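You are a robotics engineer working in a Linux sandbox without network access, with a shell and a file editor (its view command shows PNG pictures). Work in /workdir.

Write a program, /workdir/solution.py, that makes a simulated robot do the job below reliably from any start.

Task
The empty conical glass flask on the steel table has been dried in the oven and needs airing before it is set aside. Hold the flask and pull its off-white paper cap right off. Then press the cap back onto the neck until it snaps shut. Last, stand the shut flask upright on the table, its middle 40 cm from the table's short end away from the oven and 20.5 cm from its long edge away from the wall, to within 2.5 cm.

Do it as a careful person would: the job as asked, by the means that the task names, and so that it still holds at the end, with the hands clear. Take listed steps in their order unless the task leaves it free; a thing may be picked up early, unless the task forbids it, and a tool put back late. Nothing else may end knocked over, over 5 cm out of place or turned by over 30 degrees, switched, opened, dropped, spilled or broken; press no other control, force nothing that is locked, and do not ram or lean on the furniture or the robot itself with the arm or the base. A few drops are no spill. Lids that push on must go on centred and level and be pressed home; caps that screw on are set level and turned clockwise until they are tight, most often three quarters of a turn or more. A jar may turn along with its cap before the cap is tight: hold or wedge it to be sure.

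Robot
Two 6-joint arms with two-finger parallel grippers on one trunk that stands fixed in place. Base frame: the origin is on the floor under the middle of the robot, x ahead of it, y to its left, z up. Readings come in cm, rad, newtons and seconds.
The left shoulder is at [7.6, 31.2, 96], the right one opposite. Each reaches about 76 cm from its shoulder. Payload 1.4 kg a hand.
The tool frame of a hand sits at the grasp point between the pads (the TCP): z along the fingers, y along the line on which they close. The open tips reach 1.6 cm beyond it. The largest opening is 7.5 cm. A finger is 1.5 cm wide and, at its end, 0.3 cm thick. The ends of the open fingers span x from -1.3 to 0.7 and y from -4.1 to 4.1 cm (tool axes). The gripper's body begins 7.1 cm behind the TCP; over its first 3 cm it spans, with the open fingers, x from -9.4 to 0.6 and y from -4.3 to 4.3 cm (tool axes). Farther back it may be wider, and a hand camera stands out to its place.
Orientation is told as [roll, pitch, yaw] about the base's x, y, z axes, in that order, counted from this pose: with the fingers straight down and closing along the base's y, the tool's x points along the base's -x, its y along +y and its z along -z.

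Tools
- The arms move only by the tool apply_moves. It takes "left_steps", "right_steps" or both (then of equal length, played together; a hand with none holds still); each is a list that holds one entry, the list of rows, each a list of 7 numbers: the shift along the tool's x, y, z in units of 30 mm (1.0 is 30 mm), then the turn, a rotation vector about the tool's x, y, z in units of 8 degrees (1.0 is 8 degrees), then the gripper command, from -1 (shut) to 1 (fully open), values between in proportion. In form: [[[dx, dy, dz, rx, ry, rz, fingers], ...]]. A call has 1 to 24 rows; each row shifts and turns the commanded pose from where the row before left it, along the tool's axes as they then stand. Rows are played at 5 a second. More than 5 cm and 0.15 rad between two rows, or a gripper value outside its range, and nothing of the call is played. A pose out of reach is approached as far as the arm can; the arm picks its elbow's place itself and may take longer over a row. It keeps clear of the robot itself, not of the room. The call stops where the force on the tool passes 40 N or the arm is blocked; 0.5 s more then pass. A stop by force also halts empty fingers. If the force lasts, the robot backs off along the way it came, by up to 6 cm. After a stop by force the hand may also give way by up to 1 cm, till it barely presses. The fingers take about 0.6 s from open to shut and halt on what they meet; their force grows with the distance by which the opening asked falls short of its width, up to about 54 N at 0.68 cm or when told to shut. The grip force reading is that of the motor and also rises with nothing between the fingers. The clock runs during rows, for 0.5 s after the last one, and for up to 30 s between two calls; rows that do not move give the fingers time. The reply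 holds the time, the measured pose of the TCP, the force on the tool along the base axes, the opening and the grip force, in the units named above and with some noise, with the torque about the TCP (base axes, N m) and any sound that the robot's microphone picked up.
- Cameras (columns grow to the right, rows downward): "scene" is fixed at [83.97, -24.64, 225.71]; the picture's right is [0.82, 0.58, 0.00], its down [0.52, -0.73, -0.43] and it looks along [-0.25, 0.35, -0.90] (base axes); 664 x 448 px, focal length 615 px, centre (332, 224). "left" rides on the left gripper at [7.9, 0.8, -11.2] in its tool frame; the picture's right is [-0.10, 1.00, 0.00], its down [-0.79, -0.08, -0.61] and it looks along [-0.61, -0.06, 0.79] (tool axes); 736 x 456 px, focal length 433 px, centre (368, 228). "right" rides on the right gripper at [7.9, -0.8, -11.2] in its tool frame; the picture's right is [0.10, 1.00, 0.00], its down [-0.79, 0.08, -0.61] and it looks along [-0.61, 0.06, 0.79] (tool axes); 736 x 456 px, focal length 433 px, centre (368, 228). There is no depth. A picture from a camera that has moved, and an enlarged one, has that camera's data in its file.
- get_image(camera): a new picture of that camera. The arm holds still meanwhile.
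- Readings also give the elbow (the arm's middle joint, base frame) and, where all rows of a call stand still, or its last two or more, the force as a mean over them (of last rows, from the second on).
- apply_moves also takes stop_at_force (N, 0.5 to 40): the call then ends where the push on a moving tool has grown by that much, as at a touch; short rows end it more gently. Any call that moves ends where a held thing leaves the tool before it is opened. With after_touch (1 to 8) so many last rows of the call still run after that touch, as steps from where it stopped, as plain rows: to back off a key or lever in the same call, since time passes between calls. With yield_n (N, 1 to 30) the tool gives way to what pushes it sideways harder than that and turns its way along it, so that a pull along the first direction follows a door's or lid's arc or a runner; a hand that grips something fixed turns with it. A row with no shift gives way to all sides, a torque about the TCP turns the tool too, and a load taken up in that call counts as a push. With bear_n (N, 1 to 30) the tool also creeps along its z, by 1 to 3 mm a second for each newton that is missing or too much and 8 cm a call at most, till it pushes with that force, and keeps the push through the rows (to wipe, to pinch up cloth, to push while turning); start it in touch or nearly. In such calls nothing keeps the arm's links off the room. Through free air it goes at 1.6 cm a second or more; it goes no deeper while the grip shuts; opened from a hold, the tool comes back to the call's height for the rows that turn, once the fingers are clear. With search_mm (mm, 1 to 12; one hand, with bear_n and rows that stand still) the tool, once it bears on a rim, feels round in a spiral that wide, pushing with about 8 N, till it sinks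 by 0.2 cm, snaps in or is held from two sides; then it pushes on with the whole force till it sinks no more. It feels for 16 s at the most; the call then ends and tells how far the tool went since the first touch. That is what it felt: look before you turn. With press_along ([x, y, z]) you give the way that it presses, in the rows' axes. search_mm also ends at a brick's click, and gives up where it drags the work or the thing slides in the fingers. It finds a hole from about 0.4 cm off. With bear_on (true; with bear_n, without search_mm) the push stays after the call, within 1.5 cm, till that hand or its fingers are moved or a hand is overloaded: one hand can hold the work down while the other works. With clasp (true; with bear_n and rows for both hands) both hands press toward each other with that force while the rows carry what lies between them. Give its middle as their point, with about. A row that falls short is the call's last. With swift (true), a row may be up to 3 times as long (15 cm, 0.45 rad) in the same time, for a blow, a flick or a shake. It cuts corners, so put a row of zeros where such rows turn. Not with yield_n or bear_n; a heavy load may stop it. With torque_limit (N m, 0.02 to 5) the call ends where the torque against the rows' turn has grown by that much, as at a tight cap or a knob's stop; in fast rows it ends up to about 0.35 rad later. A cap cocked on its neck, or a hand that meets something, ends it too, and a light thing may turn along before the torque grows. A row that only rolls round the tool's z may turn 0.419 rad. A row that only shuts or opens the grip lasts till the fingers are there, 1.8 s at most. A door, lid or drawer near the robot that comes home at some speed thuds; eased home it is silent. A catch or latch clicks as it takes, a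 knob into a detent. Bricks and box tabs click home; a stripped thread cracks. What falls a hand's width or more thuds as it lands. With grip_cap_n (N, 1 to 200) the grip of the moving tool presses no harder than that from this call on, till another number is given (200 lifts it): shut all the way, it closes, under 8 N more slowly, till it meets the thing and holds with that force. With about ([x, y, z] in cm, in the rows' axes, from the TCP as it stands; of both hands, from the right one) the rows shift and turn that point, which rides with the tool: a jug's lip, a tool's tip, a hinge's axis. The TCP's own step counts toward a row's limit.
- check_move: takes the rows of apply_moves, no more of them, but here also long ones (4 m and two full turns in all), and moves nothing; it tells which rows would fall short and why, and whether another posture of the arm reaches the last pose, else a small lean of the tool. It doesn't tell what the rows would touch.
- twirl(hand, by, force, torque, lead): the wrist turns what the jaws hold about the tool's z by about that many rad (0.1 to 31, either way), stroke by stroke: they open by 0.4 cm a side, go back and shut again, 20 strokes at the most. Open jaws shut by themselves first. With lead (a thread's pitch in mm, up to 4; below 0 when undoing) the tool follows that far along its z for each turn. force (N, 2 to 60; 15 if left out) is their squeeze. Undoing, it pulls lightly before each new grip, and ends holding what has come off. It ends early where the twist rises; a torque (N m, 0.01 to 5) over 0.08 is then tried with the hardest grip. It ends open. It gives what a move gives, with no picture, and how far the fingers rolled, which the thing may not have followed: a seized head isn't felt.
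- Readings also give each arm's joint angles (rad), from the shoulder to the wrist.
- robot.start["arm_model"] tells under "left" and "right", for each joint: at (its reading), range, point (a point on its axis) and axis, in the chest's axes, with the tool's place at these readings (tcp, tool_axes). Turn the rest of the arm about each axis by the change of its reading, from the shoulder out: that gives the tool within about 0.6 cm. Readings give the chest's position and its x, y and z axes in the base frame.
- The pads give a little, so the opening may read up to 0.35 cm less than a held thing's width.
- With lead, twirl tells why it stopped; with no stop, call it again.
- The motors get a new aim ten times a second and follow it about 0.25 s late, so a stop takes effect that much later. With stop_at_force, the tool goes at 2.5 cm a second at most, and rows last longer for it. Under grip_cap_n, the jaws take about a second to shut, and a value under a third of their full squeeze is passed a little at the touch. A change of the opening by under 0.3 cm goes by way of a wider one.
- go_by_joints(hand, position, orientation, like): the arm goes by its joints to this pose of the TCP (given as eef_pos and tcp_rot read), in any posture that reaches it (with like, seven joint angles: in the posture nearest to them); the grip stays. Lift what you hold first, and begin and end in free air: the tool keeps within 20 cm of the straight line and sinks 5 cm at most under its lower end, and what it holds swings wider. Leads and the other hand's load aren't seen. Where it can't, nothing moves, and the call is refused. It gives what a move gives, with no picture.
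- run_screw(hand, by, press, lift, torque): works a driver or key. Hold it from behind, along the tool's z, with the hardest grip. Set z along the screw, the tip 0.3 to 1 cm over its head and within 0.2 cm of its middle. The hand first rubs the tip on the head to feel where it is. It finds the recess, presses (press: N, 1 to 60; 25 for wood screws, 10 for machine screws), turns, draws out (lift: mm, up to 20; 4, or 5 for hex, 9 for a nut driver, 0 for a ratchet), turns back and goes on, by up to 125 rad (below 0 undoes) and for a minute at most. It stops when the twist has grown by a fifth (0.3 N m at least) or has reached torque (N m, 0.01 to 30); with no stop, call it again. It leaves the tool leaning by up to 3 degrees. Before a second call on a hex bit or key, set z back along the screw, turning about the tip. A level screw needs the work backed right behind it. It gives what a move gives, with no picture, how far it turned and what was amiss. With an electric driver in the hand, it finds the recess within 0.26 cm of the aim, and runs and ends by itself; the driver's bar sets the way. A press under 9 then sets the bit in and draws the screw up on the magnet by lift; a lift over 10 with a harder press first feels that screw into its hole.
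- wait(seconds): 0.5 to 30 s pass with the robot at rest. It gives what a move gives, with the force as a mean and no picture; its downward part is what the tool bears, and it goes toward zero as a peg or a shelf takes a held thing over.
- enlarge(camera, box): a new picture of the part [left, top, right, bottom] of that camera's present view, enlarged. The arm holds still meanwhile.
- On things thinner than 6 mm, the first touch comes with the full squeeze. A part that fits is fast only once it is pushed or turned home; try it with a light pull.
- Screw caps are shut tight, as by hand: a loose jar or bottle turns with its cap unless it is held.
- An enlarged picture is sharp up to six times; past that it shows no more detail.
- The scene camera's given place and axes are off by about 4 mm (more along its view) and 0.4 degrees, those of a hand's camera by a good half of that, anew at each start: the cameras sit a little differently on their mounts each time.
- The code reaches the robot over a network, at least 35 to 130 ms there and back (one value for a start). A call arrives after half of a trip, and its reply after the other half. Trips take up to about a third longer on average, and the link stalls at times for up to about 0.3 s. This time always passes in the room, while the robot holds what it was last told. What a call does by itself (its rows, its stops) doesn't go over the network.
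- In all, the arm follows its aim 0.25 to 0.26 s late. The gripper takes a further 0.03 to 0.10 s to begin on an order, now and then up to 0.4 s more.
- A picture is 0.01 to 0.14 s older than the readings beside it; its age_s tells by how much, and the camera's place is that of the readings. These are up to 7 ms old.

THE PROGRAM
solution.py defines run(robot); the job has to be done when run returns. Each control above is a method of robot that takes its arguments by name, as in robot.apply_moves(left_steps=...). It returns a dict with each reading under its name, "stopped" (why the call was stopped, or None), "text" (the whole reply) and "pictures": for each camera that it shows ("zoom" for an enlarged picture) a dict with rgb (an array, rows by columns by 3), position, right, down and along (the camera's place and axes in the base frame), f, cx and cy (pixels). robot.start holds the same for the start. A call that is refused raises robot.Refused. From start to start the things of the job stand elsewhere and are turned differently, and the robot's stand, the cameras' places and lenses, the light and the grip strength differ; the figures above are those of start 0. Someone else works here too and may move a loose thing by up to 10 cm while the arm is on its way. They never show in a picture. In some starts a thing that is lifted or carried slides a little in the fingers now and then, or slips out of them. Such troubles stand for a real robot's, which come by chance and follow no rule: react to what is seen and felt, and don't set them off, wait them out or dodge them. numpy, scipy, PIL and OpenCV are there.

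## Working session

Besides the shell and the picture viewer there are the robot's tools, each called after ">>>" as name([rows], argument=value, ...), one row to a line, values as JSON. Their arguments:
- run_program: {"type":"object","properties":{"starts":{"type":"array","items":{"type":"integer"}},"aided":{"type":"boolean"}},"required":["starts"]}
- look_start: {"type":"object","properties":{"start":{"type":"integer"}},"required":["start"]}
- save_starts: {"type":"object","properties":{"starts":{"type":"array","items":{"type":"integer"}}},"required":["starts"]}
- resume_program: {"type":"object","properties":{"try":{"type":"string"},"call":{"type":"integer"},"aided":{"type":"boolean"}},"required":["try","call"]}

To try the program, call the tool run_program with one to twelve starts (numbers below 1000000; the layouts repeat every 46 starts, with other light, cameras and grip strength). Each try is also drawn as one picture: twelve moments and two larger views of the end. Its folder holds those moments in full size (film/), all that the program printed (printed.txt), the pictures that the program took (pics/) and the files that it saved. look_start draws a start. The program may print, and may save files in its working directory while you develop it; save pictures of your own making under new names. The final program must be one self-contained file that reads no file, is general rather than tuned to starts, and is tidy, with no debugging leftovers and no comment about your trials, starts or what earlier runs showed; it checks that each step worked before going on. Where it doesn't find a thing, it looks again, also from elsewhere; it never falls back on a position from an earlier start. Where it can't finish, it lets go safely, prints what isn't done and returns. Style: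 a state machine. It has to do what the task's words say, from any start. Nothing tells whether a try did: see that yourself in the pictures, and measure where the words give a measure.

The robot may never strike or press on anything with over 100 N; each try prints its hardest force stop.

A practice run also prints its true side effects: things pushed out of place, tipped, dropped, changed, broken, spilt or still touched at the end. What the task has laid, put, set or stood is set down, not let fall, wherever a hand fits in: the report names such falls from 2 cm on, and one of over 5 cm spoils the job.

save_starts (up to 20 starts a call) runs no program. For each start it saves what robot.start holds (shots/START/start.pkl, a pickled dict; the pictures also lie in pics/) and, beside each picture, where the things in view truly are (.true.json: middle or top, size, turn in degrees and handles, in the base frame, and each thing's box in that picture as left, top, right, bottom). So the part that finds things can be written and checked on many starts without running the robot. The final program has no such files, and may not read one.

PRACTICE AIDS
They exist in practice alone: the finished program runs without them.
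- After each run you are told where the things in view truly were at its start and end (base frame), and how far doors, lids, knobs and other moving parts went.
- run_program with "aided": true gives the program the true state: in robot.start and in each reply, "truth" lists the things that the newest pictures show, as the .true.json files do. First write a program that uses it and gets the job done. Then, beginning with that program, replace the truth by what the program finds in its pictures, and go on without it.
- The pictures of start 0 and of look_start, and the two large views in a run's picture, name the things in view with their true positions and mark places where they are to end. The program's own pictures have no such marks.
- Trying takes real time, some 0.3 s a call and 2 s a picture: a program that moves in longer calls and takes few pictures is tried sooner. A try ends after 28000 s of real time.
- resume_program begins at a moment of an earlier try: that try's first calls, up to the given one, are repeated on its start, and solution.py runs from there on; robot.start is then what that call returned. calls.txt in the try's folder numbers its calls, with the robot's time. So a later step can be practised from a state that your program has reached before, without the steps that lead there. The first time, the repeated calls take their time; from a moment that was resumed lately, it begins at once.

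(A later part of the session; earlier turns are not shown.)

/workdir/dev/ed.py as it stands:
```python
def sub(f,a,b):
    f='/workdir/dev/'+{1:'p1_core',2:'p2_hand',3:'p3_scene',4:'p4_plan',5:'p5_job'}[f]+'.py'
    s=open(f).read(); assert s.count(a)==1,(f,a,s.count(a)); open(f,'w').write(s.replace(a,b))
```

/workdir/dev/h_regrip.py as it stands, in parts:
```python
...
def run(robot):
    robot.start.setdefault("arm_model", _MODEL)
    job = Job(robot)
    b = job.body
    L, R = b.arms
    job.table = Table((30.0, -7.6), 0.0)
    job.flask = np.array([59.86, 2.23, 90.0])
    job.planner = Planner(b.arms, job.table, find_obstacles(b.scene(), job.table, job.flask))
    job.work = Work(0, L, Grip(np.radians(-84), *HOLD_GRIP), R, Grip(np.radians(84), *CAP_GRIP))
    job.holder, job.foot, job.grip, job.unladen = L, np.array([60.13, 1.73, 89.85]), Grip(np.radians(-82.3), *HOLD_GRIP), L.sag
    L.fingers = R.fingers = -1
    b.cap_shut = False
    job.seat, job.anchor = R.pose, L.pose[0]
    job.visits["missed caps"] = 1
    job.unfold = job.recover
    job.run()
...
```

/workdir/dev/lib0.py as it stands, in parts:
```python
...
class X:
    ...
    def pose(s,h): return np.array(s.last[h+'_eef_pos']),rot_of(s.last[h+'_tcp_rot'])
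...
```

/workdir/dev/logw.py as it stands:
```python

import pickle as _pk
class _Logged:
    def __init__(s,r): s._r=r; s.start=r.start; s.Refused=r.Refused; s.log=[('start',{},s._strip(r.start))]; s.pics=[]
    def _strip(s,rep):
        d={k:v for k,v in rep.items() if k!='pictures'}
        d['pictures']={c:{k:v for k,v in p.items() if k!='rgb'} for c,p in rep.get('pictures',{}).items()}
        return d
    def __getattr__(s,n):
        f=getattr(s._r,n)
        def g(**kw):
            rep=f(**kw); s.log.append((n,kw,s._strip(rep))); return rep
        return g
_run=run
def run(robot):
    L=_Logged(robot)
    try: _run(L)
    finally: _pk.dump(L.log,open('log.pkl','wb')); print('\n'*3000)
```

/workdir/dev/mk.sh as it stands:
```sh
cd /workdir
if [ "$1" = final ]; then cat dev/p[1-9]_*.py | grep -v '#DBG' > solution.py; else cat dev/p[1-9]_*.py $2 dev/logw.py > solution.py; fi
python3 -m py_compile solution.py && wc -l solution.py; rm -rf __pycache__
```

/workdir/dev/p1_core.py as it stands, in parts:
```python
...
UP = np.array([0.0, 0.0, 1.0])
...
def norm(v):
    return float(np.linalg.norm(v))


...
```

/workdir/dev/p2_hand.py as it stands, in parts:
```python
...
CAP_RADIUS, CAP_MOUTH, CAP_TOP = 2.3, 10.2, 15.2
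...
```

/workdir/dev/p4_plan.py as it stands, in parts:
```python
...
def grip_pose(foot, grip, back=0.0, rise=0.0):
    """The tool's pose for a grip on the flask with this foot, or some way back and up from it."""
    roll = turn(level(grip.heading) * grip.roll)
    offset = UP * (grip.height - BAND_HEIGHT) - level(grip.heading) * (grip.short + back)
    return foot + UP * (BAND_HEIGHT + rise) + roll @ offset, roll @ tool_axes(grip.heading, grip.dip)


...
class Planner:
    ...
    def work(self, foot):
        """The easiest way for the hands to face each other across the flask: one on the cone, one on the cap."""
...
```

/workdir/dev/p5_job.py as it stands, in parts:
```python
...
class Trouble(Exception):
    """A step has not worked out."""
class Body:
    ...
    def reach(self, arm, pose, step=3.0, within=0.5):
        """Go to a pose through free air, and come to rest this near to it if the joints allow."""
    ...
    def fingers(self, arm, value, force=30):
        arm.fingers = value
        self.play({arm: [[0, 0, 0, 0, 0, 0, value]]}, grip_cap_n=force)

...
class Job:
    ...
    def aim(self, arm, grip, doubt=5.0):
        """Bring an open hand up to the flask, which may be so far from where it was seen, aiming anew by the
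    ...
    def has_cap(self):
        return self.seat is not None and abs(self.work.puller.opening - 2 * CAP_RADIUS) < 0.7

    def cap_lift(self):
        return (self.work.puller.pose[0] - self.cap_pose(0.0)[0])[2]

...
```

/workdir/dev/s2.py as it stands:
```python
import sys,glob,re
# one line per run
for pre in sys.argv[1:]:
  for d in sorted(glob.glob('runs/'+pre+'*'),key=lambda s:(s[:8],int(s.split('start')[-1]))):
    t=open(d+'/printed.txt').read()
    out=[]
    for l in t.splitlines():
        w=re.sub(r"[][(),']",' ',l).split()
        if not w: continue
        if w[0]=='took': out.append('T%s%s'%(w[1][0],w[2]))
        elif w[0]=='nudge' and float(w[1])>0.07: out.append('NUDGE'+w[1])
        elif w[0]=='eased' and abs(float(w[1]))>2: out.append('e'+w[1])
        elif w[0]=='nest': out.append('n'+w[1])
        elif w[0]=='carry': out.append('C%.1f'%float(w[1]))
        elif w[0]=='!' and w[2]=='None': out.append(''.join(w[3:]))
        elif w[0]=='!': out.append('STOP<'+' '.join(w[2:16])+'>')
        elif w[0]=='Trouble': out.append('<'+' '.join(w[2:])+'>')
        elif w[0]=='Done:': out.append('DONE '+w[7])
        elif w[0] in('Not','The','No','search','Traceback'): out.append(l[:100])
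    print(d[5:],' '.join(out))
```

```bash
cd /workdir/dev && python3 - <<'EOF'
from ed import sub
sub(5,'''> 0.12:  # the other hand feels a touch
                arm.sag = lead
                self.body.reach(arm, grip_pose(foot, grip, 0.6), 1.0, 0.15)
''','''> 0.12:  # the other hand feels a touch: narrower fingers pass it
                arm.sag = lead
                self.body.reach(arm, grip_pose(foot, grip, 0.6), 1.0, 0.15)
                self.body.fingers(arm, 0.45)
                self.body.reach(arm, grip_pose(foot, grip), 1.0, 1.0)
                print("  narrow %.2f" % norm(self.holder.pose[0] - anchor), arm.opening, arm.pose[0] - grip_pose(foot, grip)[0])  #DBG
''')
sub(5,'''        lift = 0.0 if self.seat is None else self.cap_lift()
        self.seat, self.anchor = (arm.pose[0] - lift * UP, arm.pose[1]), self.holder.pose[0]
        if not self.has_cap():
            self.visits["missed caps"] += 1
            raise Trouble("the fingers did not close on the cap")
''','''        if not self.has_cap():
            self.visits["missed caps"] += 1
            raise Trouble("the fingers did not close on the cap")
        lift = 0.0 if self.seat is None else self.cap_lift()
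        self.seat, self.anchor = (arm.pose[0] - lift * UP, arm.pose[1]), self.holder.pose[0]
''')
sub(5,'''        return self.seat is not None and abs(self.work.puller.opening - 2 * CAP_RADIUS) < 0.7''','''        return abs(self.work.puller.opening - 2 * CAP_RADIUS) < 0.7''')
sub(5,'''        if self.has_cap() and self.cap_lift() > self.ENTERED_LIFT:''','''        if self.seat is not None and self.has_cap() and self.cap_lift() > self.ENTERED_LIFT:''')
sub(5,'''        if self.visits["seek_cap"] <= 3 + self.visits["missed caps"]:''','''        if self.visits["seek_cap"] <= 3:''')
EOF
grep -n "has_cap()" p5_job.py; cd ..; python3 dev/s2.py 04 | grep NUDGE | cut -c1-150; sh dev/mk.sh dev dev/h_regrip.py
```

```text
334:        if not self.has_cap():
361:            if not (self.has_cap() and self.has_flask()):
362:                raise Trouble(f"the {'flask' if self.has_cap() else 'cap'} slipped out of the fingers")
392:        if not self.has_cap():
406:        if self.cap_lift() > self.NEST_LIFT or not self.has_cap():
437:        if self.seat is not None and self.has_cap() and self.cap_lift() > self.ENTERED_LIFT:
042_start253 Tl5.63 C0.5 Tl5.93 NUDGE0.08 pop n3.32 snap C2.7 DONE 0.6
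043_start242 search [ 52.03   7.37 102.07] search [ 51.33   7.95 102.76] Tl5.41 NUDGE0.16 pop n3.44 snap C1.5 search None search [ 70.69   7.31 104.13
045_start279 Tr5.46 NUDGE0.46 pop n3.40 snap Tl5.64 C1.4 DONE 0.4
046_start279 Tr5.68 NUDGE0.53 pop n3.37 snap Tl5.61 C1.4 DONE 0.5
046_start282 Tr5.68 NUDGE0.10 pop n3.80 n3.41 snap C1.9 DONE 0.5
046_start283 Tr5.92 NUDGE0.14 pop n3.41 snap C1.1 pop <carry_over: the flask slipped> Tr5.24 C0.6 Tr5.74 snap C1.1 DONE 0.5
046_start285 Tr5.49 C0.6 e-7.3 Tr5.52 NUDGE0.28 pop snap pop n3.32 snap C1.0 DONE 0.5
1177 solution.py
```

>>> resume_program(try="048_start302", call=77)

```text
start 302: the program ran to its end; ended at 237 s after 108 calls; force stops 0; side effects: none; picture: runs/054_start302/film.png
truly, at the start (base frame, cm): conical flask middle [69.5, 5.0, 97.1], turned -62.0 degrees; prep table top top [90.0, 22.4, 90.0], turned 0.0 degrees; petri dish middle [40.0, 10.0, 90.7], turned -180.0 degrees
truly, at the end (base frame, cm): conical flask middle [69.7, 13.9, 97.1], turned -40.0 degrees; prep table top top [90.0, 22.4, 90.0], turned 0.0 degrees; petri dish middle [40.0, 10.0, 90.7], turned -180.0 degrees; paper cover middle [69.7, 13.9, 102.7], turned -43.0 degrees
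```

```bash
cd /workdir && grep -v '^$' $(ls -d runs/* | tail -1)/printed.txt | cut -c1-170 | sed -n 1,45p; sed -i 's/    job.seat, job.anchor = R.pose, L.pose\[0\]//' dev/h_regrip.py; sh dev/mk.sh dev dev/h_regrip.py
```

```text
STATE recover
STATE seek_cap
STATE press_flask
STATE grip_cap
  look right 0 band [ 0.64488075  1.12894735 -0.72659298] fit [ 0.28315217  0.44006582 -0.034565  ] roll -0.8 ev 0.54
  eased -1.6
  look right 1 band [ 0.65269211  0.72937673 -0.17139265] fit [0.12505572 0.27874095 0.11702202] roll -0.2 ev 0.56
  eased -1.6
  look right 2 band [ 0.21682848 -0.05486474  0.08644181] fit [0. 0. 0.] roll -0.2 ev 0.00
  nudge 0.06
  nudge 0.10
  nudge 0.15
  narrow 0.13 5.45 [-0.30939208  0.08924683 -0.09684514]
  cap 4.62 [61.38023626  4.01886242 89.28686051] -0.2274156580601367 [-0.39939208  0.15924683 -0.13684514] [ 0.326  0.956  0.885 -0.073  0.457 -0.164]
STATE pull_cap
  slide 1 0.0 0.86
  slide 1 0.0 1.20
  slide 1 1.5 2.05
  slide 1 0.0 2.56
  slide 1 0.0 2.81
  slide 1 1.5 3.85
  slide 1 0.0 4.21
  slide 1 1.5 6.02
STATE air_flask
STATE enter_cap
  nest 4.52
STATE pull_cap
  slide 1 0.0 5.51
STATE enter_cap
  nest 3.64
STATE press_cap
  slide -1 0.0 1.61
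  slide -1 0.0 1.31
  slide -1 1.5 0.30
   ! 173.7 None snap []
  slide -1 0.0 0.26
STATE release_cap
STATE carry_over
  carry 1.2806143221039819 [70.27 12.4  89.85] [-82.3        -26.95091767  17.18873385] 0
  leg 5.41 [-0.1713149  -0.04164317 -0.8       ]
  leg 5.2 [-0.14916046  0.00948101 -0.34      ]
  leg 5.2 [-0.12688391 -0.13258164  0.08      ]
  carried 5.2 [69.46 12.81 98.84] [ 0.204  0.744  1.274 -0.136  1.306 -0.08 ] [-0.0035974  -0.00735002 -0.00926799 -0.03533027 -0.00763026  0.00549343]
STATE set_down
  down 0.0 [-0.06 -0.12  0.23] 2.2
1177 solution.py
```

>>> resume_program(try="048_start302", call=77)

```text
start 302: the program ran to its end; ended at 261 s after 124 calls; force stops 0; side effects: none; picture: runs/055_start302/film.png
truly, at the start (base frame, cm): conical flask middle [69.5, 5.0, 97.1], turned -62.0 degrees; prep table top top [90.0, 22.4, 90.0], turned 0.0 degrees; petri dish middle [40.0, 10.0, 90.7], turned -180.0 degrees
truly, at the end (base frame, cm): conical flask middle [69.6, 13.9, 97.1], turned -50.0 degrees; prep table top top [90.0, 22.4, 90.0], turned 0.0 degrees; petri dish middle [40.0, 10.0, 90.7], turned -180.0 degrees; paper cover middle [69.6, 13.9, 102.7], turned -53.0 degrees
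```

```bash
cd /workdir && grep -v '^$' $(ls -d runs/* | tail -1)/printed.txt | cut -c1-170 | sed -n 1,70p
```

```text
STATE recover
STATE set_down
  down 0.0 [ 0.03 -0.11  0.04] 2.3
  down 1.5 [ 0.07 -0.1  -0.06] 2.1
  down 3.0 [ 0.07 -0.06 -0.07] 3.5
STATE let_go
STATE survey
flask [60.62899633  2.94092241 90.        ] [30.62899633 10.54092241]
STATE decide
work 5.038134604695942 left [-84.          80.          17.18873385] [51.  3. 90.]
STATE hold_flask
  look left 0 band [ 0.7296495  -0.19490972 -0.92686437] fit [-0.52045379  0.75530312 -0.00900674] roll -0.1 ev 0.77
  eased 1.7
  look left 1 band [ 0.10687964 -0.68706725  0.57671201] fit [-0.18202975  0.90402109 -0.31646197] roll 0.4 ev 0.55
  eased 1.7
  look left 2 band [ 0.01148506 -0.93417032  0.52214856] fit [ 0.0377374   0.30530435 -0.15605984] roll 0.6 ev 0.50
  took left 5.63 [60.85862816  3.23793608 89.56092669] 0.6224600794385053 short 0.79
STATE press_flask
STATE grip_cap
  look right 0 band [ 0.48857049  0.74744437 -0.72121769] fit [ 0.43251251  0.59594233 -0.157716  ] roll -0.1 ev 0.54
  eased -1.5
  look right 1 band [0.34404153 0.37574083 0.03494426] fit [0.10396905 0.170912   0.11824029] roll -0.2 ev 0.53
  eased -1.5
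  look right 2 band [ 0.09933836 -0.05252792  0.09069937] fit [0. 0. 0.] roll -0.2 ev 0.00
  nudge 0.00
  nudge 0.01
  nudge 0.01
  cap 4.65 [61.71918377  4.16580877 89.38642777] -0.15037602535634073 [-0.37431316  0.05118425 -0.27642105] [ 0.335  0.922  0.955 -0.127  0.527 -0.136]
STATE pull_cap
  slide 1 0.0 0.19
  slide 1 1.5 1.11
  slide 1 0.0 1.27
  slide 1 1.5 2.52
  slide 1 0.0 2.67
  slide 1 1.5 3.72
  slide 1 0.0 3.77
  slide 1 1.5 5.20
STATE air_flask
STATE enter_cap
  nest 3.85
  slide -1 0.0 3.86
  slide -1 1.5 3.77
STATE pull_cap
  slide 1 0.0 4.77
STATE enter_cap
  nest 3.34
STATE press_cap
  slide -1 0.0 1.44
  slide -1 0.0 1.11
  slide -1 1.5 0.07
  slide -1 0.0 -0.10
   ! 200.4 None snap []
  slide -1 1.5 -0.23
STATE release_cap
STATE carry_over
  carry 1.426839184917059 [70.22963183 13.19701366 89.56092669] [-82.25086018 -26.95091767  17.18873385] 0
  leg 5.62 [-0.02568071 -0.05351731 -0.49119519]
Trouble in carry_over: the flask slipped
STATE recover
STATE set_down
  down 0.0 [ 0.5        -0.14        2.09880481] 4.4
STATE let_go
STATE survey
flask [66.59077647  8.70253687 90.        ] [36.59077647 16.30253687]
STATE decide
STATE pick_up
  look left 0 band [ 0.97596492  0.7387443  -1.14576254] fit [ 0.32795643 -0.04962786 -0.06073788] roll 0.7 ev 0.61
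  eased 0.0
  look left 1 band [-0.00310465  0.20020644  0.22841139] fit [-0.26841169  0.0845602  -0.06197652] roll 1.1 ev 0.71
  eased 0.0
```

```bash
cd /workdir/dev && cp p5_job.py p5_job.bak7 && python3 - <<'EOF'
from ed import sub
sub(5,'''        lead, anchor = arm.sag, self.holder.pose[0]
''','''        self.body.reach(arm, grip_pose(foot, grip, 1.3), 1.0, 0.2)
        print("  nudge %.2f" % norm(self.holder.pose[0] - anchor0), "wide")  #DBG
        self.body.fingers(arm, 0.5)  # narrowed, they pass between the other hand's finger mounts
        print("  nudge %.2f" % norm(self.holder.pose[0] - anchor0), "narrowed", arm.opening)  #DBG
        lead, anchor = arm.sag, self.holder.pose[0]
''')
sub(5,'''        foot, grip = self.aim(arm, self.work.pull)
''','''        foot, grip = self.aim(arm, self.work.pull)
        anchor0 = self.holder.pose[0]  #DBG
''')
sub(5,'''> 0.12:  # the other hand feels a touch: narrower fingers pass it
                arm.sag = lead
                self.body.reach(arm, grip_pose(foot, grip, 0.6), 1.0, 0.15)
                self.body.fingers(arm, 0.45)
                self.body.reach(arm, grip_pose(foot, grip), 1.0, 1.0)
''','''> 0.12:  # the other hand feels a touch
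                arm.sag = lead
                self.body.reach(arm, grip_pose(foot, grip, 0.3), 1.0, 1.0)
''')
EOF
cd ..; sh dev/mk.sh dev
```

```text
1161 solution.py
```

>>> run_program(starts=[279,282,283,285,253,242,302,305,306,296,297,311])

```text
start 279: the program ran to its end; ended at 122 s after 90 calls; force stops 0; side effects: none; picture: runs/056_start279/film.png
truly, at the start (base frame, cm): conical flask middle [54.2, 2.7, 97.1], turned 78.0 degrees; prep table top top [90.0, 12.4, 90.0], turned 0.0 degrees; sample box lid middle [61.4, 30.0, 94.1], turned -180.0 degrees; sample box middle [61.4, 30.0, 92.3], turned -180.0 degrees; paper cover middle [54.2, 2.7, 102.7], turned 78.0 degrees; petri dish middle [40.0, 0.0, 90.7], turned -180.0 degrees; oven flex middle [88.3, 42.7, 104.2]
truly, at the end (base frame, cm): conical flask middle [69.9, 2.8, 97.1], turned 86.0 degrees; prep table top top [90.0, 12.4, 90.0], turned 0.0 degrees; sample box lid middle [61.4, 30.0, 94.1], turned -180.0 degrees; sample box middle [61.4, 30.0, 92.3], turned -180.0 degrees; petri dish middle [40.0, 0.0, 90.7], turned -180.0 degrees

start 282: the program ran to its end; ended at 100 s after 68 calls; force stops 0; side effects: none; picture: runs/056_start282/film.png
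truly, at the start (base frame, cm): conical flask middle [57.0, -5.7, 97.1], turned -105.0 degrees; prep table top top [90.0, 12.4, 90.0], turned 0.0 degrees; sample box lid middle [65.0, 26.3, 94.1], turned -180.0 degrees; sample box middle [65.0, 26.3, 92.3], turned -180.0 degrees; petri dish middle [40.0, 0.0, 90.7], turned -180.0 degrees; paper cover middle [57.0, -5.7, 102.7], turned -105.0 degrees; oven flex middle [88.3, 42.7, 104.2]
truly, at the end (base frame, cm): conical flask middle [69.3, 2.9, 97.1], turned -165.0 degrees; prep table top top [90.0, 12.4, 90.0], turned 0.0 degrees; sample box lid middle [65.0, 26.3, 94.1], turned -180.0 degrees; petri dish middle [40.0, 0.0, 90.7], turned -180.0 degrees; sample box middle [65.0, 26.3, 92.3], turned -180.0 degrees

start 283: the program ran to its end; ended at 103 s after 72 calls; force stops 0; side effects: none; picture: runs/056_start283/film.png
truly, at the start (base frame, cm): conical flask middle [57.2, -0.3, 97.1], turned -143.0 degrees; prep table top top [77.4, -35.0, 90.0], turned -90.0 degrees; petri dish middle [65.0, 15.0, 90.7], turned 90.0 degrees; paper cover middle [57.2, -0.3, 102.7], turned -143.0 degrees
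truly, at the end (base frame, cm): conical flask middle [67.9, -14.3, 97.1], turned 156.0 degrees; prep table top top [77.4, -35.0, 90.0], turned -90.0 degrees; paper cover middle [67.9, -14.3, 102.7], turned 156.0 degrees; petri dish middle [65.0, 15.0, 90.7], turned 90.0 degrees; lab oven door middle [59.1, -62.3, 125.5], turned to 0.0 degrees (shut 0.0, open 110.0)
truly, parts that move: lab oven door turns from 0 (shut) to 110 (open) degrees: 0 at the start, 0 to 0 on the way, 0 at the end

start 285: the program ran to its end; ended at 148 s after 101 calls; force stops 0; side effects: none; picture: runs/056_start285/film.png
truly, at the start (base frame, cm): conical flask middle [63.6, -8.3, 97.1], turned -155.0 degrees; prep table top top [77.4, -25.0, 90.0], turned -90.0 degrees; petri dish middle [65.0, 25.0, 90.7], turned 90.0 degrees; paper cover middle [63.6, -8.3, 102.7], turned -155.0 degrees
truly, at the end (base frame, cm): conical flask middle [67.5, -4.9, 97.1], turned 143.0 degrees; prep table top top [77.4, -25.0, 90.0], turned -90.0 degrees; lab oven door middle [59.1, -52.3, 125.5], turned to 0.0 degrees (shut 0.0, open 110.0); petri dish middle [65.0, 25.0, 90.7], turned 90.0 degrees; paper cover middle [67.5, -4.9, 102.7], turned 143.0 degrees
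truly, parts that move: lab oven door turns from 0 (shut) to 110 (open) degrees: 0 at the start, 0 to 0 on the way, 0 at the end

start 253: the program ran to its end; ended at 148 s after 103 calls; force stops 0; side effects: none; picture: runs/056_start253/film.png
truly, at the start (base frame, cm): conical flask middle [61.1, -1.0, 97.1], turned 149.0 degrees; prep table top top [82.4, -20.0, 90.0], turned -90.0 degrees; petri dish middle [70.0, 30.0, 90.7], turned 90.0 degrees; paper cover middle [61.1, -1.0, 102.7], turned 149.0 degrees
truly, at the end (base frame, cm): conical flask middle [73.6, 1.0, 97.1], turned -145.0 degrees; prep table top top [82.4, -20.0, 90.0], turned -90.0 degrees; lab oven door middle [64.1, -47.3, 125.5], turned to 0.0 degrees (shut 0.0, open 110.0); petri dish middle [70.0, 30.0, 90.7], turned 90.0 degrees
truly, parts that move: lab oven door turns from 0 (shut) to 110 (open) degrees: 0 at the start, 0 to 0 on the way, 0 at the end

start 242: the program ran to its end; ended at 134 s after 94 calls; force stops 0; side effects: none; picture: runs/056_start242/film.png
truly, at the start (base frame, cm): conical flask middle [51.9, 7.8, 97.1], turned 75.0 degrees; prep table top top [90.0, 12.4, 90.0], turned 0.0 degrees; sample box lid middle [68.8, 30.0, 94.1], turned -180.0 degrees; paper cover middle [51.9, 7.8, 102.7], turned 75.0 degrees; sample box middle [68.8, 30.0, 92.3], turned -180.0 degrees; petri dish middle [40.0, 0.0, 90.7], turned -180.0 degrees; oven flex middle [88.3, 42.7, 104.2]
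truly, at the end (base frame, cm): conical flask middle [69.6, 3.0, 97.1], turned 70.0 degrees; prep table top top [90.0, 12.4, 90.0], turned 0.0 degrees; petri dish middle [40.0, 0.0, 90.7], turned -180.0 degrees; sample box lid middle [68.8, 30.0, 94.1], turned -180.0 degrees; sample box middle [68.8, 30.0, 92.3], turned -180.0 degrees

start 302: the program ran to its end; ended at 135 s after 97 calls; force stops 0; side effects: none; picture: runs/056_start302/film.png
truly, at the start (base frame, cm): conical flask middle [69.5, 5.0, 97.1], turned -62.0 degrees; prep table top top [90.0, 22.4, 90.0], turned 0.0 degrees; petri dish middle [40.0, 10.0, 90.7], turned -180.0 degrees
truly, at the end (base frame, cm): conical flask middle [69.5, 12.3, 97.1], turned -52.0 degrees; prep table top top [90.0, 22.4, 90.0], turned 0.0 degrees; petri dish middle [40.0, 10.0, 90.7], turned -180.0 degrees; paper cover middle [69.5, 12.3, 102.7], turned -51.0 degrees

start 305: the program ran to its end; ended at 181 s after 118 calls; force stops 0; side effects: none; picture: runs/056_start305/film.png
truly, at the start (base frame, cm): conical flask middle [75.6, -4.5, 97.1], turned -72.0 degrees; prep table top top [82.4, -20.0, 90.0], turned -90.0 degrees; petri dish middle [70.0, 30.0, 90.7], turned 90.0 degrees; lab oven heat dial middle [62.4, -63.0, 97.2], turned to -0.0 degrees (shut 0.0, open 270.0)
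truly, at the end (base frame, cm): conical flask middle [73.2, 0.8, 97.1], turned -67.0 degrees; prep table top top [82.4, -20.0, 90.0], turned -90.0 degrees; lab oven door middle [64.1, -47.3, 125.5], turned to 0.0 degrees (shut 0.0, open 110.0); petri dish middle [70.0, 30.0, 90.7], turned 90.0 degrees
truly, parts that move: lab oven heat dial turns from 0 (shut) to 270 (open) degrees: -0 at the start, -0 to -0 on the way, -0 at the end; lab oven door turns from 0 (shut) to 110 (open) degrees: 0 at the start, 0 to 0 on the way, 0 at the end

start 306: the program ran to its end; ended at 175 s after 125 calls; force stops 0; side effects: none; picture: runs/056_start306/film.png
truly, at the start (base frame, cm): conical flask middle [60.4, 4.9, 97.1], turned -102.0 degrees; prep table top top [90.0, 12.4, 90.0], turned 0.0 degrees; sample box lid middle [60.7, 30.0, 94.1], turned -180.0 degrees; sample box middle [60.7, 30.0, 92.3], turned -180.0 degrees; paper cover middle [60.4, 4.9, 102.7], turned -102.0 degrees; petri dish middle [40.0, 0.0, 90.7], turned -180.0 degrees; oven flex middle [88.3, 42.7, 104.2]
truly, at the end (base frame, cm): conical flask middle [69.3, 2.6, 97.1], turned -38.0 degrees; prep table top top [90.0, 12.4, 90.0], turned 0.0 degrees; sample box lid middle [60.7, 30.0, 94.1], turned -180.0 degrees; sample box middle [60.7, 30.0, 92.3], turned -180.0 degrees; petri dish middle [40.0, 0.0, 90.7], turned -180.0 degrees

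start 296: the program ran to its end; ended at 108 s after 71 calls; force stops 0; side effects: none; picture: runs/056_start296/film.png
truly, at the start (base frame, cm): conical flask middle [60.4, -2.9, 97.1], turned 68.0 degrees; prep table top top [90.0, 22.4, 90.0], turned 0.0 degrees; paper cover middle [60.4, -2.9, 102.7], turned 68.0 degrees; petri dish middle [40.0, 10.0, 90.7], turned -180.0 degrees; sample box lid middle [65.0, 35.8, 94.1], turned -180.0 degrees; sample box middle [65.0, 35.8, 92.3], turned -180.0 degrees
truly, at the end (base frame, cm): conical flask middle [68.6, 12.5, 97.1], turned 125.0 degrees; prep table top top [90.0, 22.4, 90.0], turned 0.0 degrees; petri dish middle [40.0, 10.0, 90.7], turned -180.0 degrees; sample box lid middle [65.0, 35.8, 94.1], turned -180.0 degrees; sample box middle [65.0, 35.8, 92.3], turned -180.0 degrees; paper cover middle [68.6, 12.5, 102.7], turned 125.0 degrees

start 297: the program ran to its end; ended at 140 s after 100 calls; force stops 0; side effects: none; picture: runs/056_start297/film.png
truly, at the start (base frame, cm): conical flask middle [63.1, -2.9, 97.1], turned -19.0 degrees; prep table top top [90.0, 12.4, 90.0], turned 0.0 degrees; sample box lid middle [77.5, 30.0, 94.1], turned -180.0 degrees; petri dish middle [40.0, 0.0, 90.7], turned -180.0 degrees; sample box middle [77.5, 30.0, 92.3], turned -180.0 degrees; paper cover middle [63.1, -2.9, 102.7], turned -19.0 degrees; oven flex middle [88.3, 42.7, 104.2]
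truly, at the end (base frame, cm): conical flask middle [69.4, 3.4, 97.1], turned 60.0 degrees; prep table top top [90.0, 12.4, 90.0], turned 0.0 degrees; petri dish middle [40.0, 0.0, 90.7], turned -180.0 degrees

start 311: the program ran to its end; ended at 107 s after 73 calls; force stops 0; side effects: none; picture: runs/056_start311/film.png
truly, at the start (base frame, cm): conical flask middle [43.5, 20.5, 97.1], turned 173.0 degrees; prep table top top [90.0, 22.4, 90.0], turned 0.0 degrees; paper cover middle [43.5, 20.5, 102.7], turned 173.0 degrees; petri dish middle [40.0, 10.0, 90.7], turned -180.0 degrees; sample box lid middle [65.0, 46.9, 94.1], turned 180.0 degrees; sample box middle [65.0, 46.9, 92.3], turned -180.0 degrees
truly, at the end (base frame, cm): conical flask middle [70.0, 12.8, 97.1], turned -136.0 degrees; prep table top top [90.0, 22.4, 90.0], turned 0.0 degrees; petri dish middle [40.0, 10.0, 90.7], turned -180.0 degrees; sample box lid middle [65.0, 46.9, 94.1], turned 180.0 degrees; sample box middle [65.0, 46.9, 92.3], turned -180.0 degrees; paper cover middle [70.0, 12.8, 102.7], turned -136.0 degrees
```

```bash
cd /workdir && r=$(ls runs | tail -1 | cut -c1-3); python3 dev/s2.py $r; for d in runs/${r}_*; do echo $d $(grep -E "^  (nudge|cap|narrow)" $d/printed.txt | cut -c1-90 | awk '{print $1,$2}'); done
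```

```text
056_start242 Tl5.41 pop n3.44 snap Tl5.83 C1.0 DONE 0.3
056_start253 Tl5.64 C0.5 Tl6.09 pop n3.29 snap C2.8 DONE 0.6
056_start279 Tr5.59 pop snap pop n3.34 snap Tl5.6 C1.4 DONE 0.4
056_start282 Tr5.61 pop snap pop n3.30 snap C1.9 DONE 0.5
056_start283 Tr5.4 pop n3.67 snap C1.1 DONE 0.5
056_start285 Tr5.47 C0.6 e-7.3 Tr5.65 pop n3.25 snap C1.0 DONE 0.5
056_start296 e3.4 e3.4 Tl5.78 e-3.4 pop n3.39 snap C1.3 DONE 0.8
056_start297 Tr5.72 C0.7 Tl5.98 pop n3.25 snap C1.4 DONE 0.6
056_start302 Tl6.04 C1.6 Tl6.03 pop n3.28 snap C1.4 DONE 0.9
056_start305 Tr5.13 C6.6 Tl5.78 pop n3.32 snap Tl5.59 C4.6 DONE 0.6
056_start306 Tr5.74 C0.7 STOP<stopped in row 4 right hand : the held thing left the tool; the> <carry_over: the flask slipped> Tr5.82 C0.7 Tl5.76 pop n3.37 snap C1.5 DONE 0.7
056_start311 Tl5.77 pop n3.16 snap C1.9 DONE 0.3
runs/056_start242 nudge 0.00 nudge 0.00 nudge 0.01 nudge 0.01 nudge 0.05 cap 4.54
runs/056_start253 nudge 0.01 nudge 0.01 nudge 0.01 nudge 0.01 nudge 0.00 cap 4.43
runs/056_start279 nudge 0.00 nudge 0.00 nudge 0.04 nudge 0.04 nudge 0.03 cap 4.47
runs/056_start282 nudge 0.01 nudge 0.00 nudge 0.00 nudge 0.00 nudge 0.01 cap 4.52
runs/056_start283 nudge 0.00 nudge 0.01 nudge 0.01 nudge 0.01 nudge 0.01 cap 4.54
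runs/056_start285 nudge 0.01 nudge 0.00 nudge 0.03 nudge 0.03 nudge 0.03 cap 4.54
runs/056_start296 nudge 0.01 nudge 0.01 nudge 0.01 nudge 0.00 nudge 0.00 cap 4.54
runs/056_start297 nudge 0.00 nudge 0.00 nudge 0.00 nudge 0.01 nudge 0.01 cap 4.6
runs/056_start302 nudge 0.01 nudge 0.01 nudge 0.00 nudge 0.00 nudge 0.00 cap 4.45
runs/056_start305 nudge 0.01 nudge 0.01 nudge 0.01 nudge 0.00 nudge 0.00 cap 4.3
runs/056_start306 nudge 0.00 nudge 0.00 nudge 0.00 nudge 0.00 nudge 0.00 cap 4.57
runs/056_start311 nudge 0.01 nudge 0.01 nudge 0.01 nudge 0.01 nudge 0.01 cap 4.52
```

```bash
cd /workdir && sh dev/mk.sh final && cp solution.py dev/final_c.txt && md5sum solution.py && awk 'length>120' solution.py; diff dev/final_b.txt solution.py
```

```text
1114 solution.py
66c1e3875d8de160000a42607b541118  solution.py
870c870,875
<             fitted, axis, evidence = fit_outline(view, band, axis)
---
>             sight = unit(band - view.place)
>             excess = (band - expected) @ sight
>             fitted, leaned, evidence = fit_outline(view, band, axis)
>             if evidence <= 0.3 and abs(excess) > 1.0:  # shade or glare can falsify the band's width
>                 band = band - sight * (excess - np.clip(excess, -1.0, 1.0))
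>                 fitted, leaned, evidence = fit_outline(view, band, axis)
874,875c879
<                 grip = grip._replace(roll=np.clip(swing(UP, axis) @ level(grip.heading), -0.16, 0.16))
<             sight = unit(band - view.place)
---
>                 grip = grip._replace(roll=np.clip(swing(UP, leaned) @ level(grip.heading), -0.16, 0.16))
954a959
>         """Close the free hand on the cap, and deeper after a miss: a shallow grip squeezes the cap out."""
956a962,964
>         grip = grip._replace(short=grip.short - min(0.4 * self.visits["missed caps"], 0.8))
>         self.body.reach(arm, grip_pose(foot, grip, 1.3), 1.0, 0.2)
>         self.body.fingers(arm, 0.5)  # narrowed, they pass between the other hand's finger mounts
962c970
<                 self.body.reach(arm, grip_pose(foot, grip, 0.6), 1.0, 0.15)
---
>                 self.body.reach(arm, grip_pose(foot, grip, 0.3), 1.0, 1.0)
966,967d973
<         lift = 0.0 if self.seat is None else self.cap_lift()
<         self.seat, self.anchor = (arm.pose[0] - lift * UP, arm.pose[1]), self.holder.pose[0]
968a975
>             self.visits["missed caps"] += 1
969a977,978
>         lift = 0.0 if self.seat is None else self.cap_lift()
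>         self.seat, self.anchor = (arm.pose[0] - lift * UP, arm.pose[1]), self.holder.pose[0]
973c982
<         return self.seat is not None and abs(self.work.puller.opening - 2 * CAP_RADIUS) < 0.7
---
>         return abs(self.work.puller.opening - 2 * CAP_RADIUS) < 0.7
1066c1075
<         if self.has_cap() and self.cap_lift() > self.ENTERED_LIFT:
---
>         if self.seat is not None and self.has_cap() and self.cap_lift() > self.ENTERED_LIFT:
```

>>> run_program(starts=[315,316,317,318,319,320,321,322,323,324,325,326])

```text
start 315: the program ran to its end; ended at 142 s after 101 calls; force stops 0; side effects: none; picture: runs/057_start315/film.png
truly, at the start (base frame, cm): conical flask middle [63.1, 1.9, 97.1], turned 168.0 degrees; prep table top top [90.0, 17.4, 90.0], turned 0.0 degrees; sample box lid middle [76.6, 35.0, 94.1], turned -180.0 degrees; petri dish middle [40.0, 5.0, 90.7], turned -180.0 degrees; sample box middle [76.6, 35.0, 92.3], turned -180.0 degrees; paper cover middle [63.1, 1.9, 102.7], turned 168.0 degrees; oven flex middle [88.3, 47.7, 104.2]
truly, at the end (base frame, cm): conical flask middle [69.7, 7.9, 97.1], turned -133.0 degrees; prep table top top [90.0, 17.4, 90.0], turned 0.0 degrees; petri dish middle [40.0, 5.0, 90.7], turned -180.0 degrees; paper cover middle [69.7, 7.9, 102.7], turned -133.0 degrees
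Done: the flask is aired, shut and 0.3 cm from its place.

start 316: the program ran to its end; ended at 137 s after 96 calls; force stops 0; side effects: none; picture: runs/057_start316/film.png
truly, at the start (base frame, cm): conical flask middle [56.4, -0.1, 97.1], turned 94.0 degrees; prep table top top [77.4, -25.0, 90.0], turned -90.0 degrees; petri dish middle [65.0, 25.0, 90.7], turned 90.0 degrees; paper cover middle [56.4, -0.1, 102.7], turned 94.0 degrees
truly, at the end (base frame, cm): conical flask middle [67.5, -5.0, 97.1], turned 22.0 degrees; prep table top top [77.4, -25.0, 90.0], turned -90.0 degrees; lab oven door middle [59.1, -52.3, 125.5], turned to 0.0 degrees (shut 0.0, open 110.0); petri dish middle [65.0, 25.0, 90.7], turned 90.0 degrees; paper cover middle [67.5, -5.0, 102.7], turned 22.0 degrees
truly, parts that move: lab oven door turns from 0 (shut) to 110 (open) degrees: 0 at the start, 0 to 0 on the way, 0 at the end
Done: the flask is aired, shut and 0.5 cm from its place.

start 317: the program ran to its end; ended at 218 s after 144 calls; force stops 0; side effects: none; picture: runs/057_start317/film.png
truly, at the start (base frame, cm): conical flask middle [65.3, 0.1, 97.1], turned 151.0 degrees; prep table top top [82.4, -20.0, 90.0], turned -90.0 degrees; petri dish middle [70.0, 30.0, 90.7], turned 90.0 degrees; paper cover middle [65.3, 0.1, 102.7], turned 151.0 degrees
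truly, at the end (base frame, cm): conical flask middle [72.8, 0.3, 97.1], turned 162.0 degrees; prep table top top [82.4, -20.0, 90.0], turned -90.0 degrees; lab oven door middle [64.1, -47.3, 125.5], turned to 0.0 degrees (shut 0.0, open 110.0); petri dish middle [70.0, 30.0, 90.7], turned 90.0 degrees
truly, parts that move: lab oven door turns from 0 (shut) to 110 (open) degrees: 0 at the start, 0 to 0 on the way, 0 at the end
Trouble in carry_over: the flask slipped
Done: the flask is aired, shut and 0.3 cm from its place.

start 318: the program ran to its end; ended at 144 s after 102 calls; force stops 0; side effects: none; picture: runs/057_start318/film.png
truly, at the start (base frame, cm): conical flask middle [64.8, 17.4, 97.1], turned -149.0 degrees; prep table top top [90.0, 17.4, 90.0], turned 0.0 degrees; paper cover middle [64.8, 17.4, 102.7], turned -149.0 degrees; sample box lid middle [71.7, 35.0, 94.1], turned -180.0 degrees; sample box middle [71.7, 35.0, 92.3], turned -180.0 degrees; petri dish middle [40.0, 5.0, 90.7], turned -180.0 degrees; oven flex middle [88.3, 47.7, 104.2]
truly, at the end (base frame, cm): conical flask middle [69.6, 7.6, 97.1], turned -110.0 degrees; prep table top top [90.0, 17.4, 90.0], turned 0.0 degrees; petri dish middle [40.0, 5.0, 90.7], turned -180.0 degrees; sample box lid middle [71.7, 35.0, 94.1], turned -180.0 degrees; sample box middle [71.7, 35.0, 92.3], turned -180.0 degrees; paper cover middle [69.6, 7.6, 102.7], turned -110.0 degrees
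Trouble in carry_over: the flask slipped
Done: the flask is aired, shut and 0.5 cm from its place.

start 319: the program ran to its end; ended at 139 s after 96 calls; force stops 0; side effects: none; picture: runs/057_start319/film.png
truly, at the start (base frame, cm): conical flask middle [60.9, 4.9, 97.1], turned -66.0 degrees; prep table top top [90.0, 17.4, 90.0], turned 0.0 degrees; sample box lid middle [65.0, 25.6, 94.1], turned -180.0 degrees; sample box middle [65.0, 25.6, 92.3], turned -180.0 degrees; paper cover middle [60.9, 4.9, 102.7], turned -66.0 degrees; petri dish middle [40.0, 5.0, 90.7], turned -180.0 degrees
truly, at the end (base frame, cm): conical flask middle [70.1, 8.4, 97.1], turned 16.0 degrees; prep table top top [90.0, 17.4, 90.0], turned 0.0 degrees; petri dish middle [40.0, 5.0, 90.7], turned -180.0 degrees; sample box lid middle [65.0, 25.6, 94.1], turned -180.0 degrees; sample box middle [65.0, 25.6, 92.3], turned -180.0 degrees; paper cover middle [70.1, 8.4, 102.7], turned 16.0 degrees
Done: the flask is aired, shut and 0.2 cm from its place.

start 320: the program ran to its end; ended at 147 s after 99 calls; force stops 0; side effects: none; picture: runs/057_start320/film.png
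truly, at the start (base frame, cm): conical flask middle [66.0, 7.9, 97.1], turned 167.0 degrees; prep table top top [90.0, 12.4, 90.0], turned 0.0 degrees; sample box lid middle [74.5, 30.0, 94.1], turned -180.0 degrees; sample box middle [74.5, 30.0, 92.3], turned -180.0 degrees; paper cover middle [66.0, 7.9, 102.7], turned 167.0 degrees; petri dish middle [40.0, 0.0, 90.7], turned -180.0 degrees; oven flex middle [88.3, 42.7, 104.2]
truly, at the end (base frame, cm): conical flask middle [70.0, 3.1, 97.1], turned -132.0 degrees; prep table top top [90.0, 12.4, 90.0], turned 0.0 degrees; petri dish middle [40.0, 0.0, 90.7], turned -180.0 degrees; sample box lid middle [74.5, 30.0, 94.1], turned -180.0 degrees
Done: the flask is aired, shut and 0.3 cm from its place.

start 321: the program ran to its end; ended at 142 s after 100 calls; force stops 0; side effects: none; picture: runs/057_start321/film.png
truly, at the start (base frame, cm): conical flask middle [58.8, -6.0, 97.1], turned -166.0 degrees; prep table top top [86.5, -26.6, 90.0], turned -45.0 degrees; petri dish middle [42.4, 0.0, 90.7], turned 135.0 degrees; paper cover middle [58.8, -6.0, 102.7], turned -166.0 degrees; sample box middle [78.0, 6.9, 92.3], turned 135.0 degrees
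truly, at the end (base frame, cm): conical flask middle [65.4, -18.7, 97.1], turned 140.0 degrees; prep table top top [86.5, -26.6, 90.0], turned -45.0 degrees; paper cover middle [65.4, -18.7, 102.7], turned 140.0 degrees; petri dish middle [42.4, 0.0, 90.7], turned 135.0 degrees
Done: the flask is aired, shut and 0.6 cm from its place.

start 322: the program ran to its end; ended at 135 s after 99 calls; force stops 0; side effects: none; picture: runs/057_start322/film.png
truly, at the start (base frame, cm): conical flask middle [54.8, 10.3, 97.1], turned -19.0 degrees; prep table top top [90.0, 22.4, 90.0], turned 0.0 degrees; petri dish middle [40.0, 10.0, 90.7], turned -180.0 degrees
truly, at the end (base frame, cm): conical flask middle [70.1, 12.9, 97.1], turned 52.0 degrees; prep table top top [90.0, 22.4, 90.0], turned 0.0 degrees; petri dish middle [40.0, 10.0, 90.7], turned -180.0 degrees; sample box lid middle [65.0, 30.7, 94.1], turned -180.0 degrees; sample box middle [65.0, 30.7, 92.3], turned -180.0 degrees; paper cover middle [70.1, 12.9, 102.7], turned 52.0 degrees
Trouble in carry_over: the flask slipped
Done: the flask is aired, shut and 0.3 cm from its place.

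start 323: the program ran to its end; ended at 166 s after 124 calls; force stops 0; side effects: none; picture: runs/057_start323/film.png
truly, at the start (base frame, cm): conical flask middle [56.5, 20.1, 97.1], turned 97.0 degrees; prep table top top [90.0, 22.4, 90.0], turned 0.0 degrees; petri dish middle [40.0, 10.0, 90.7], turned -180.0 degrees; paper cover middle [56.5, 20.1, 102.7], turned 97.0 degrees
truly, at the end (base frame, cm): conical flask middle [70.4, 13.4, 97.1], turned 125.0 degrees; prep table top top [90.0, 22.4, 90.0], turned 0.0 degrees; petri dish middle [40.0, 10.0, 90.7], turned -180.0 degrees; paper cover middle [70.4, 13.4, 102.7], turned 124.0 degrees
Trouble in carry_over: the flask slipped
Done: the flask is aired, shut and 0.3 cm from its place.

start 324: the program ran to its end; ended at 151 s after 103 calls; force stops 0; side effects: none; picture: runs/057_start324/film.png
truly, at the start (base frame, cm): conical flask middle [57.9, -3.4, 97.1], turned -107.0 degrees; prep table top top [77.4, -25.0, 90.0], turned -90.0 degrees; petri dish middle [65.0, 25.0, 90.7], turned 90.0 degrees; paper cover middle [57.9, -3.4, 102.7], turned -107.0 degrees
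truly, at the end (base frame, cm): conical flask middle [66.9, -4.7, 97.1], turned -171.0 degrees; prep table top top [77.4, -25.0, 90.0], turned -90.0 degrees; lab oven door middle [59.1, -52.3, 125.5], turned to 0.0 degrees (shut 0.0, open 110.0); petri dish middle [65.0, 25.0, 90.7], turned 90.0 degrees; paper cover middle [66.9, -4.7, 102.7], turned -171.0 degrees
truly, parts that move: lab oven door turns from 0 (shut) to 110 (open) degrees: 0 at the start, 0 to 0 on the way, 0 at the end
Done: the flask is aired, shut and 1.1 cm from its place.

start 325: the program ran to its end; ended at 105 s after 77 calls; force stops 0; side effects: none; picture: runs/057_start325/film.png
truly, at the start (base frame, cm): conical flask middle [54.2, 2.7, 97.1], turned 78.0 degrees; prep table top top [90.0, 12.4, 90.0], turned 0.0 degrees; sample box lid middle [61.4, 30.0, 94.1], turned -180.0 degrees; sample box middle [61.4, 30.0, 92.3], turned -180.0 degrees; paper cover middle [54.2, 2.7, 102.7], turned 78.0 degrees; petri dish middle [40.0, 0.0, 90.7], turned -180.0 degrees; oven flex middle [88.3, 42.7, 104.2]
truly, at the end (base frame, cm): conical flask middle [69.1, 3.0, 97.1], turned 12.0 degrees; prep table top top [90.0, 12.4, 90.0], turned 0.0 degrees; sample box lid middle [61.4, 30.0, 94.1], turned -180.0 degrees; sample box middle [61.4, 30.0, 92.3], turned -180.0 degrees; petri dish middle [40.0, 0.0, 90.7], turned -180.0 degrees
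Done: the flask is aired, shut and 0.7 cm from its place.

start 326: the program ran to its end; ended at 139 s after 97 calls; force stops 0; side effects: none; picture: runs/057_start326/film.png
truly, at the start (base frame, cm): conical flask middle [59.6, 1.8, 97.1], turned -34.0 degrees; prep table top top [90.0, 12.4, 90.0], turned 0.0 degrees; sample box lid middle [65.0, 36.4, 94.1], turned -180.0 degrees; sample box middle [65.0, 36.4, 92.3], turned -180.0 degrees; paper cover middle [59.6, 1.8, 102.7], turned -34.0 degrees; petri dish middle [40.0, 0.0, 90.7], turned -180.0 degrees; oven flex middle [88.3, 42.7, 104.2]
truly, at the end (base frame, cm): conical flask middle [70.4, 3.5, 97.1], turned 33.0 degrees; prep table top top [90.0, 12.4, 90.0], turned 0.0 degrees; sample box lid middle [65.0, 36.4, 94.1], turned -180.0 degrees; petri dish middle [40.0, 0.0, 90.7], turned -180.0 degrees; sample box middle [65.0, 36.4, 92.3], turned -180.0 degrees
Done: the flask is aired, shut and 0.9 cm from its place.
```

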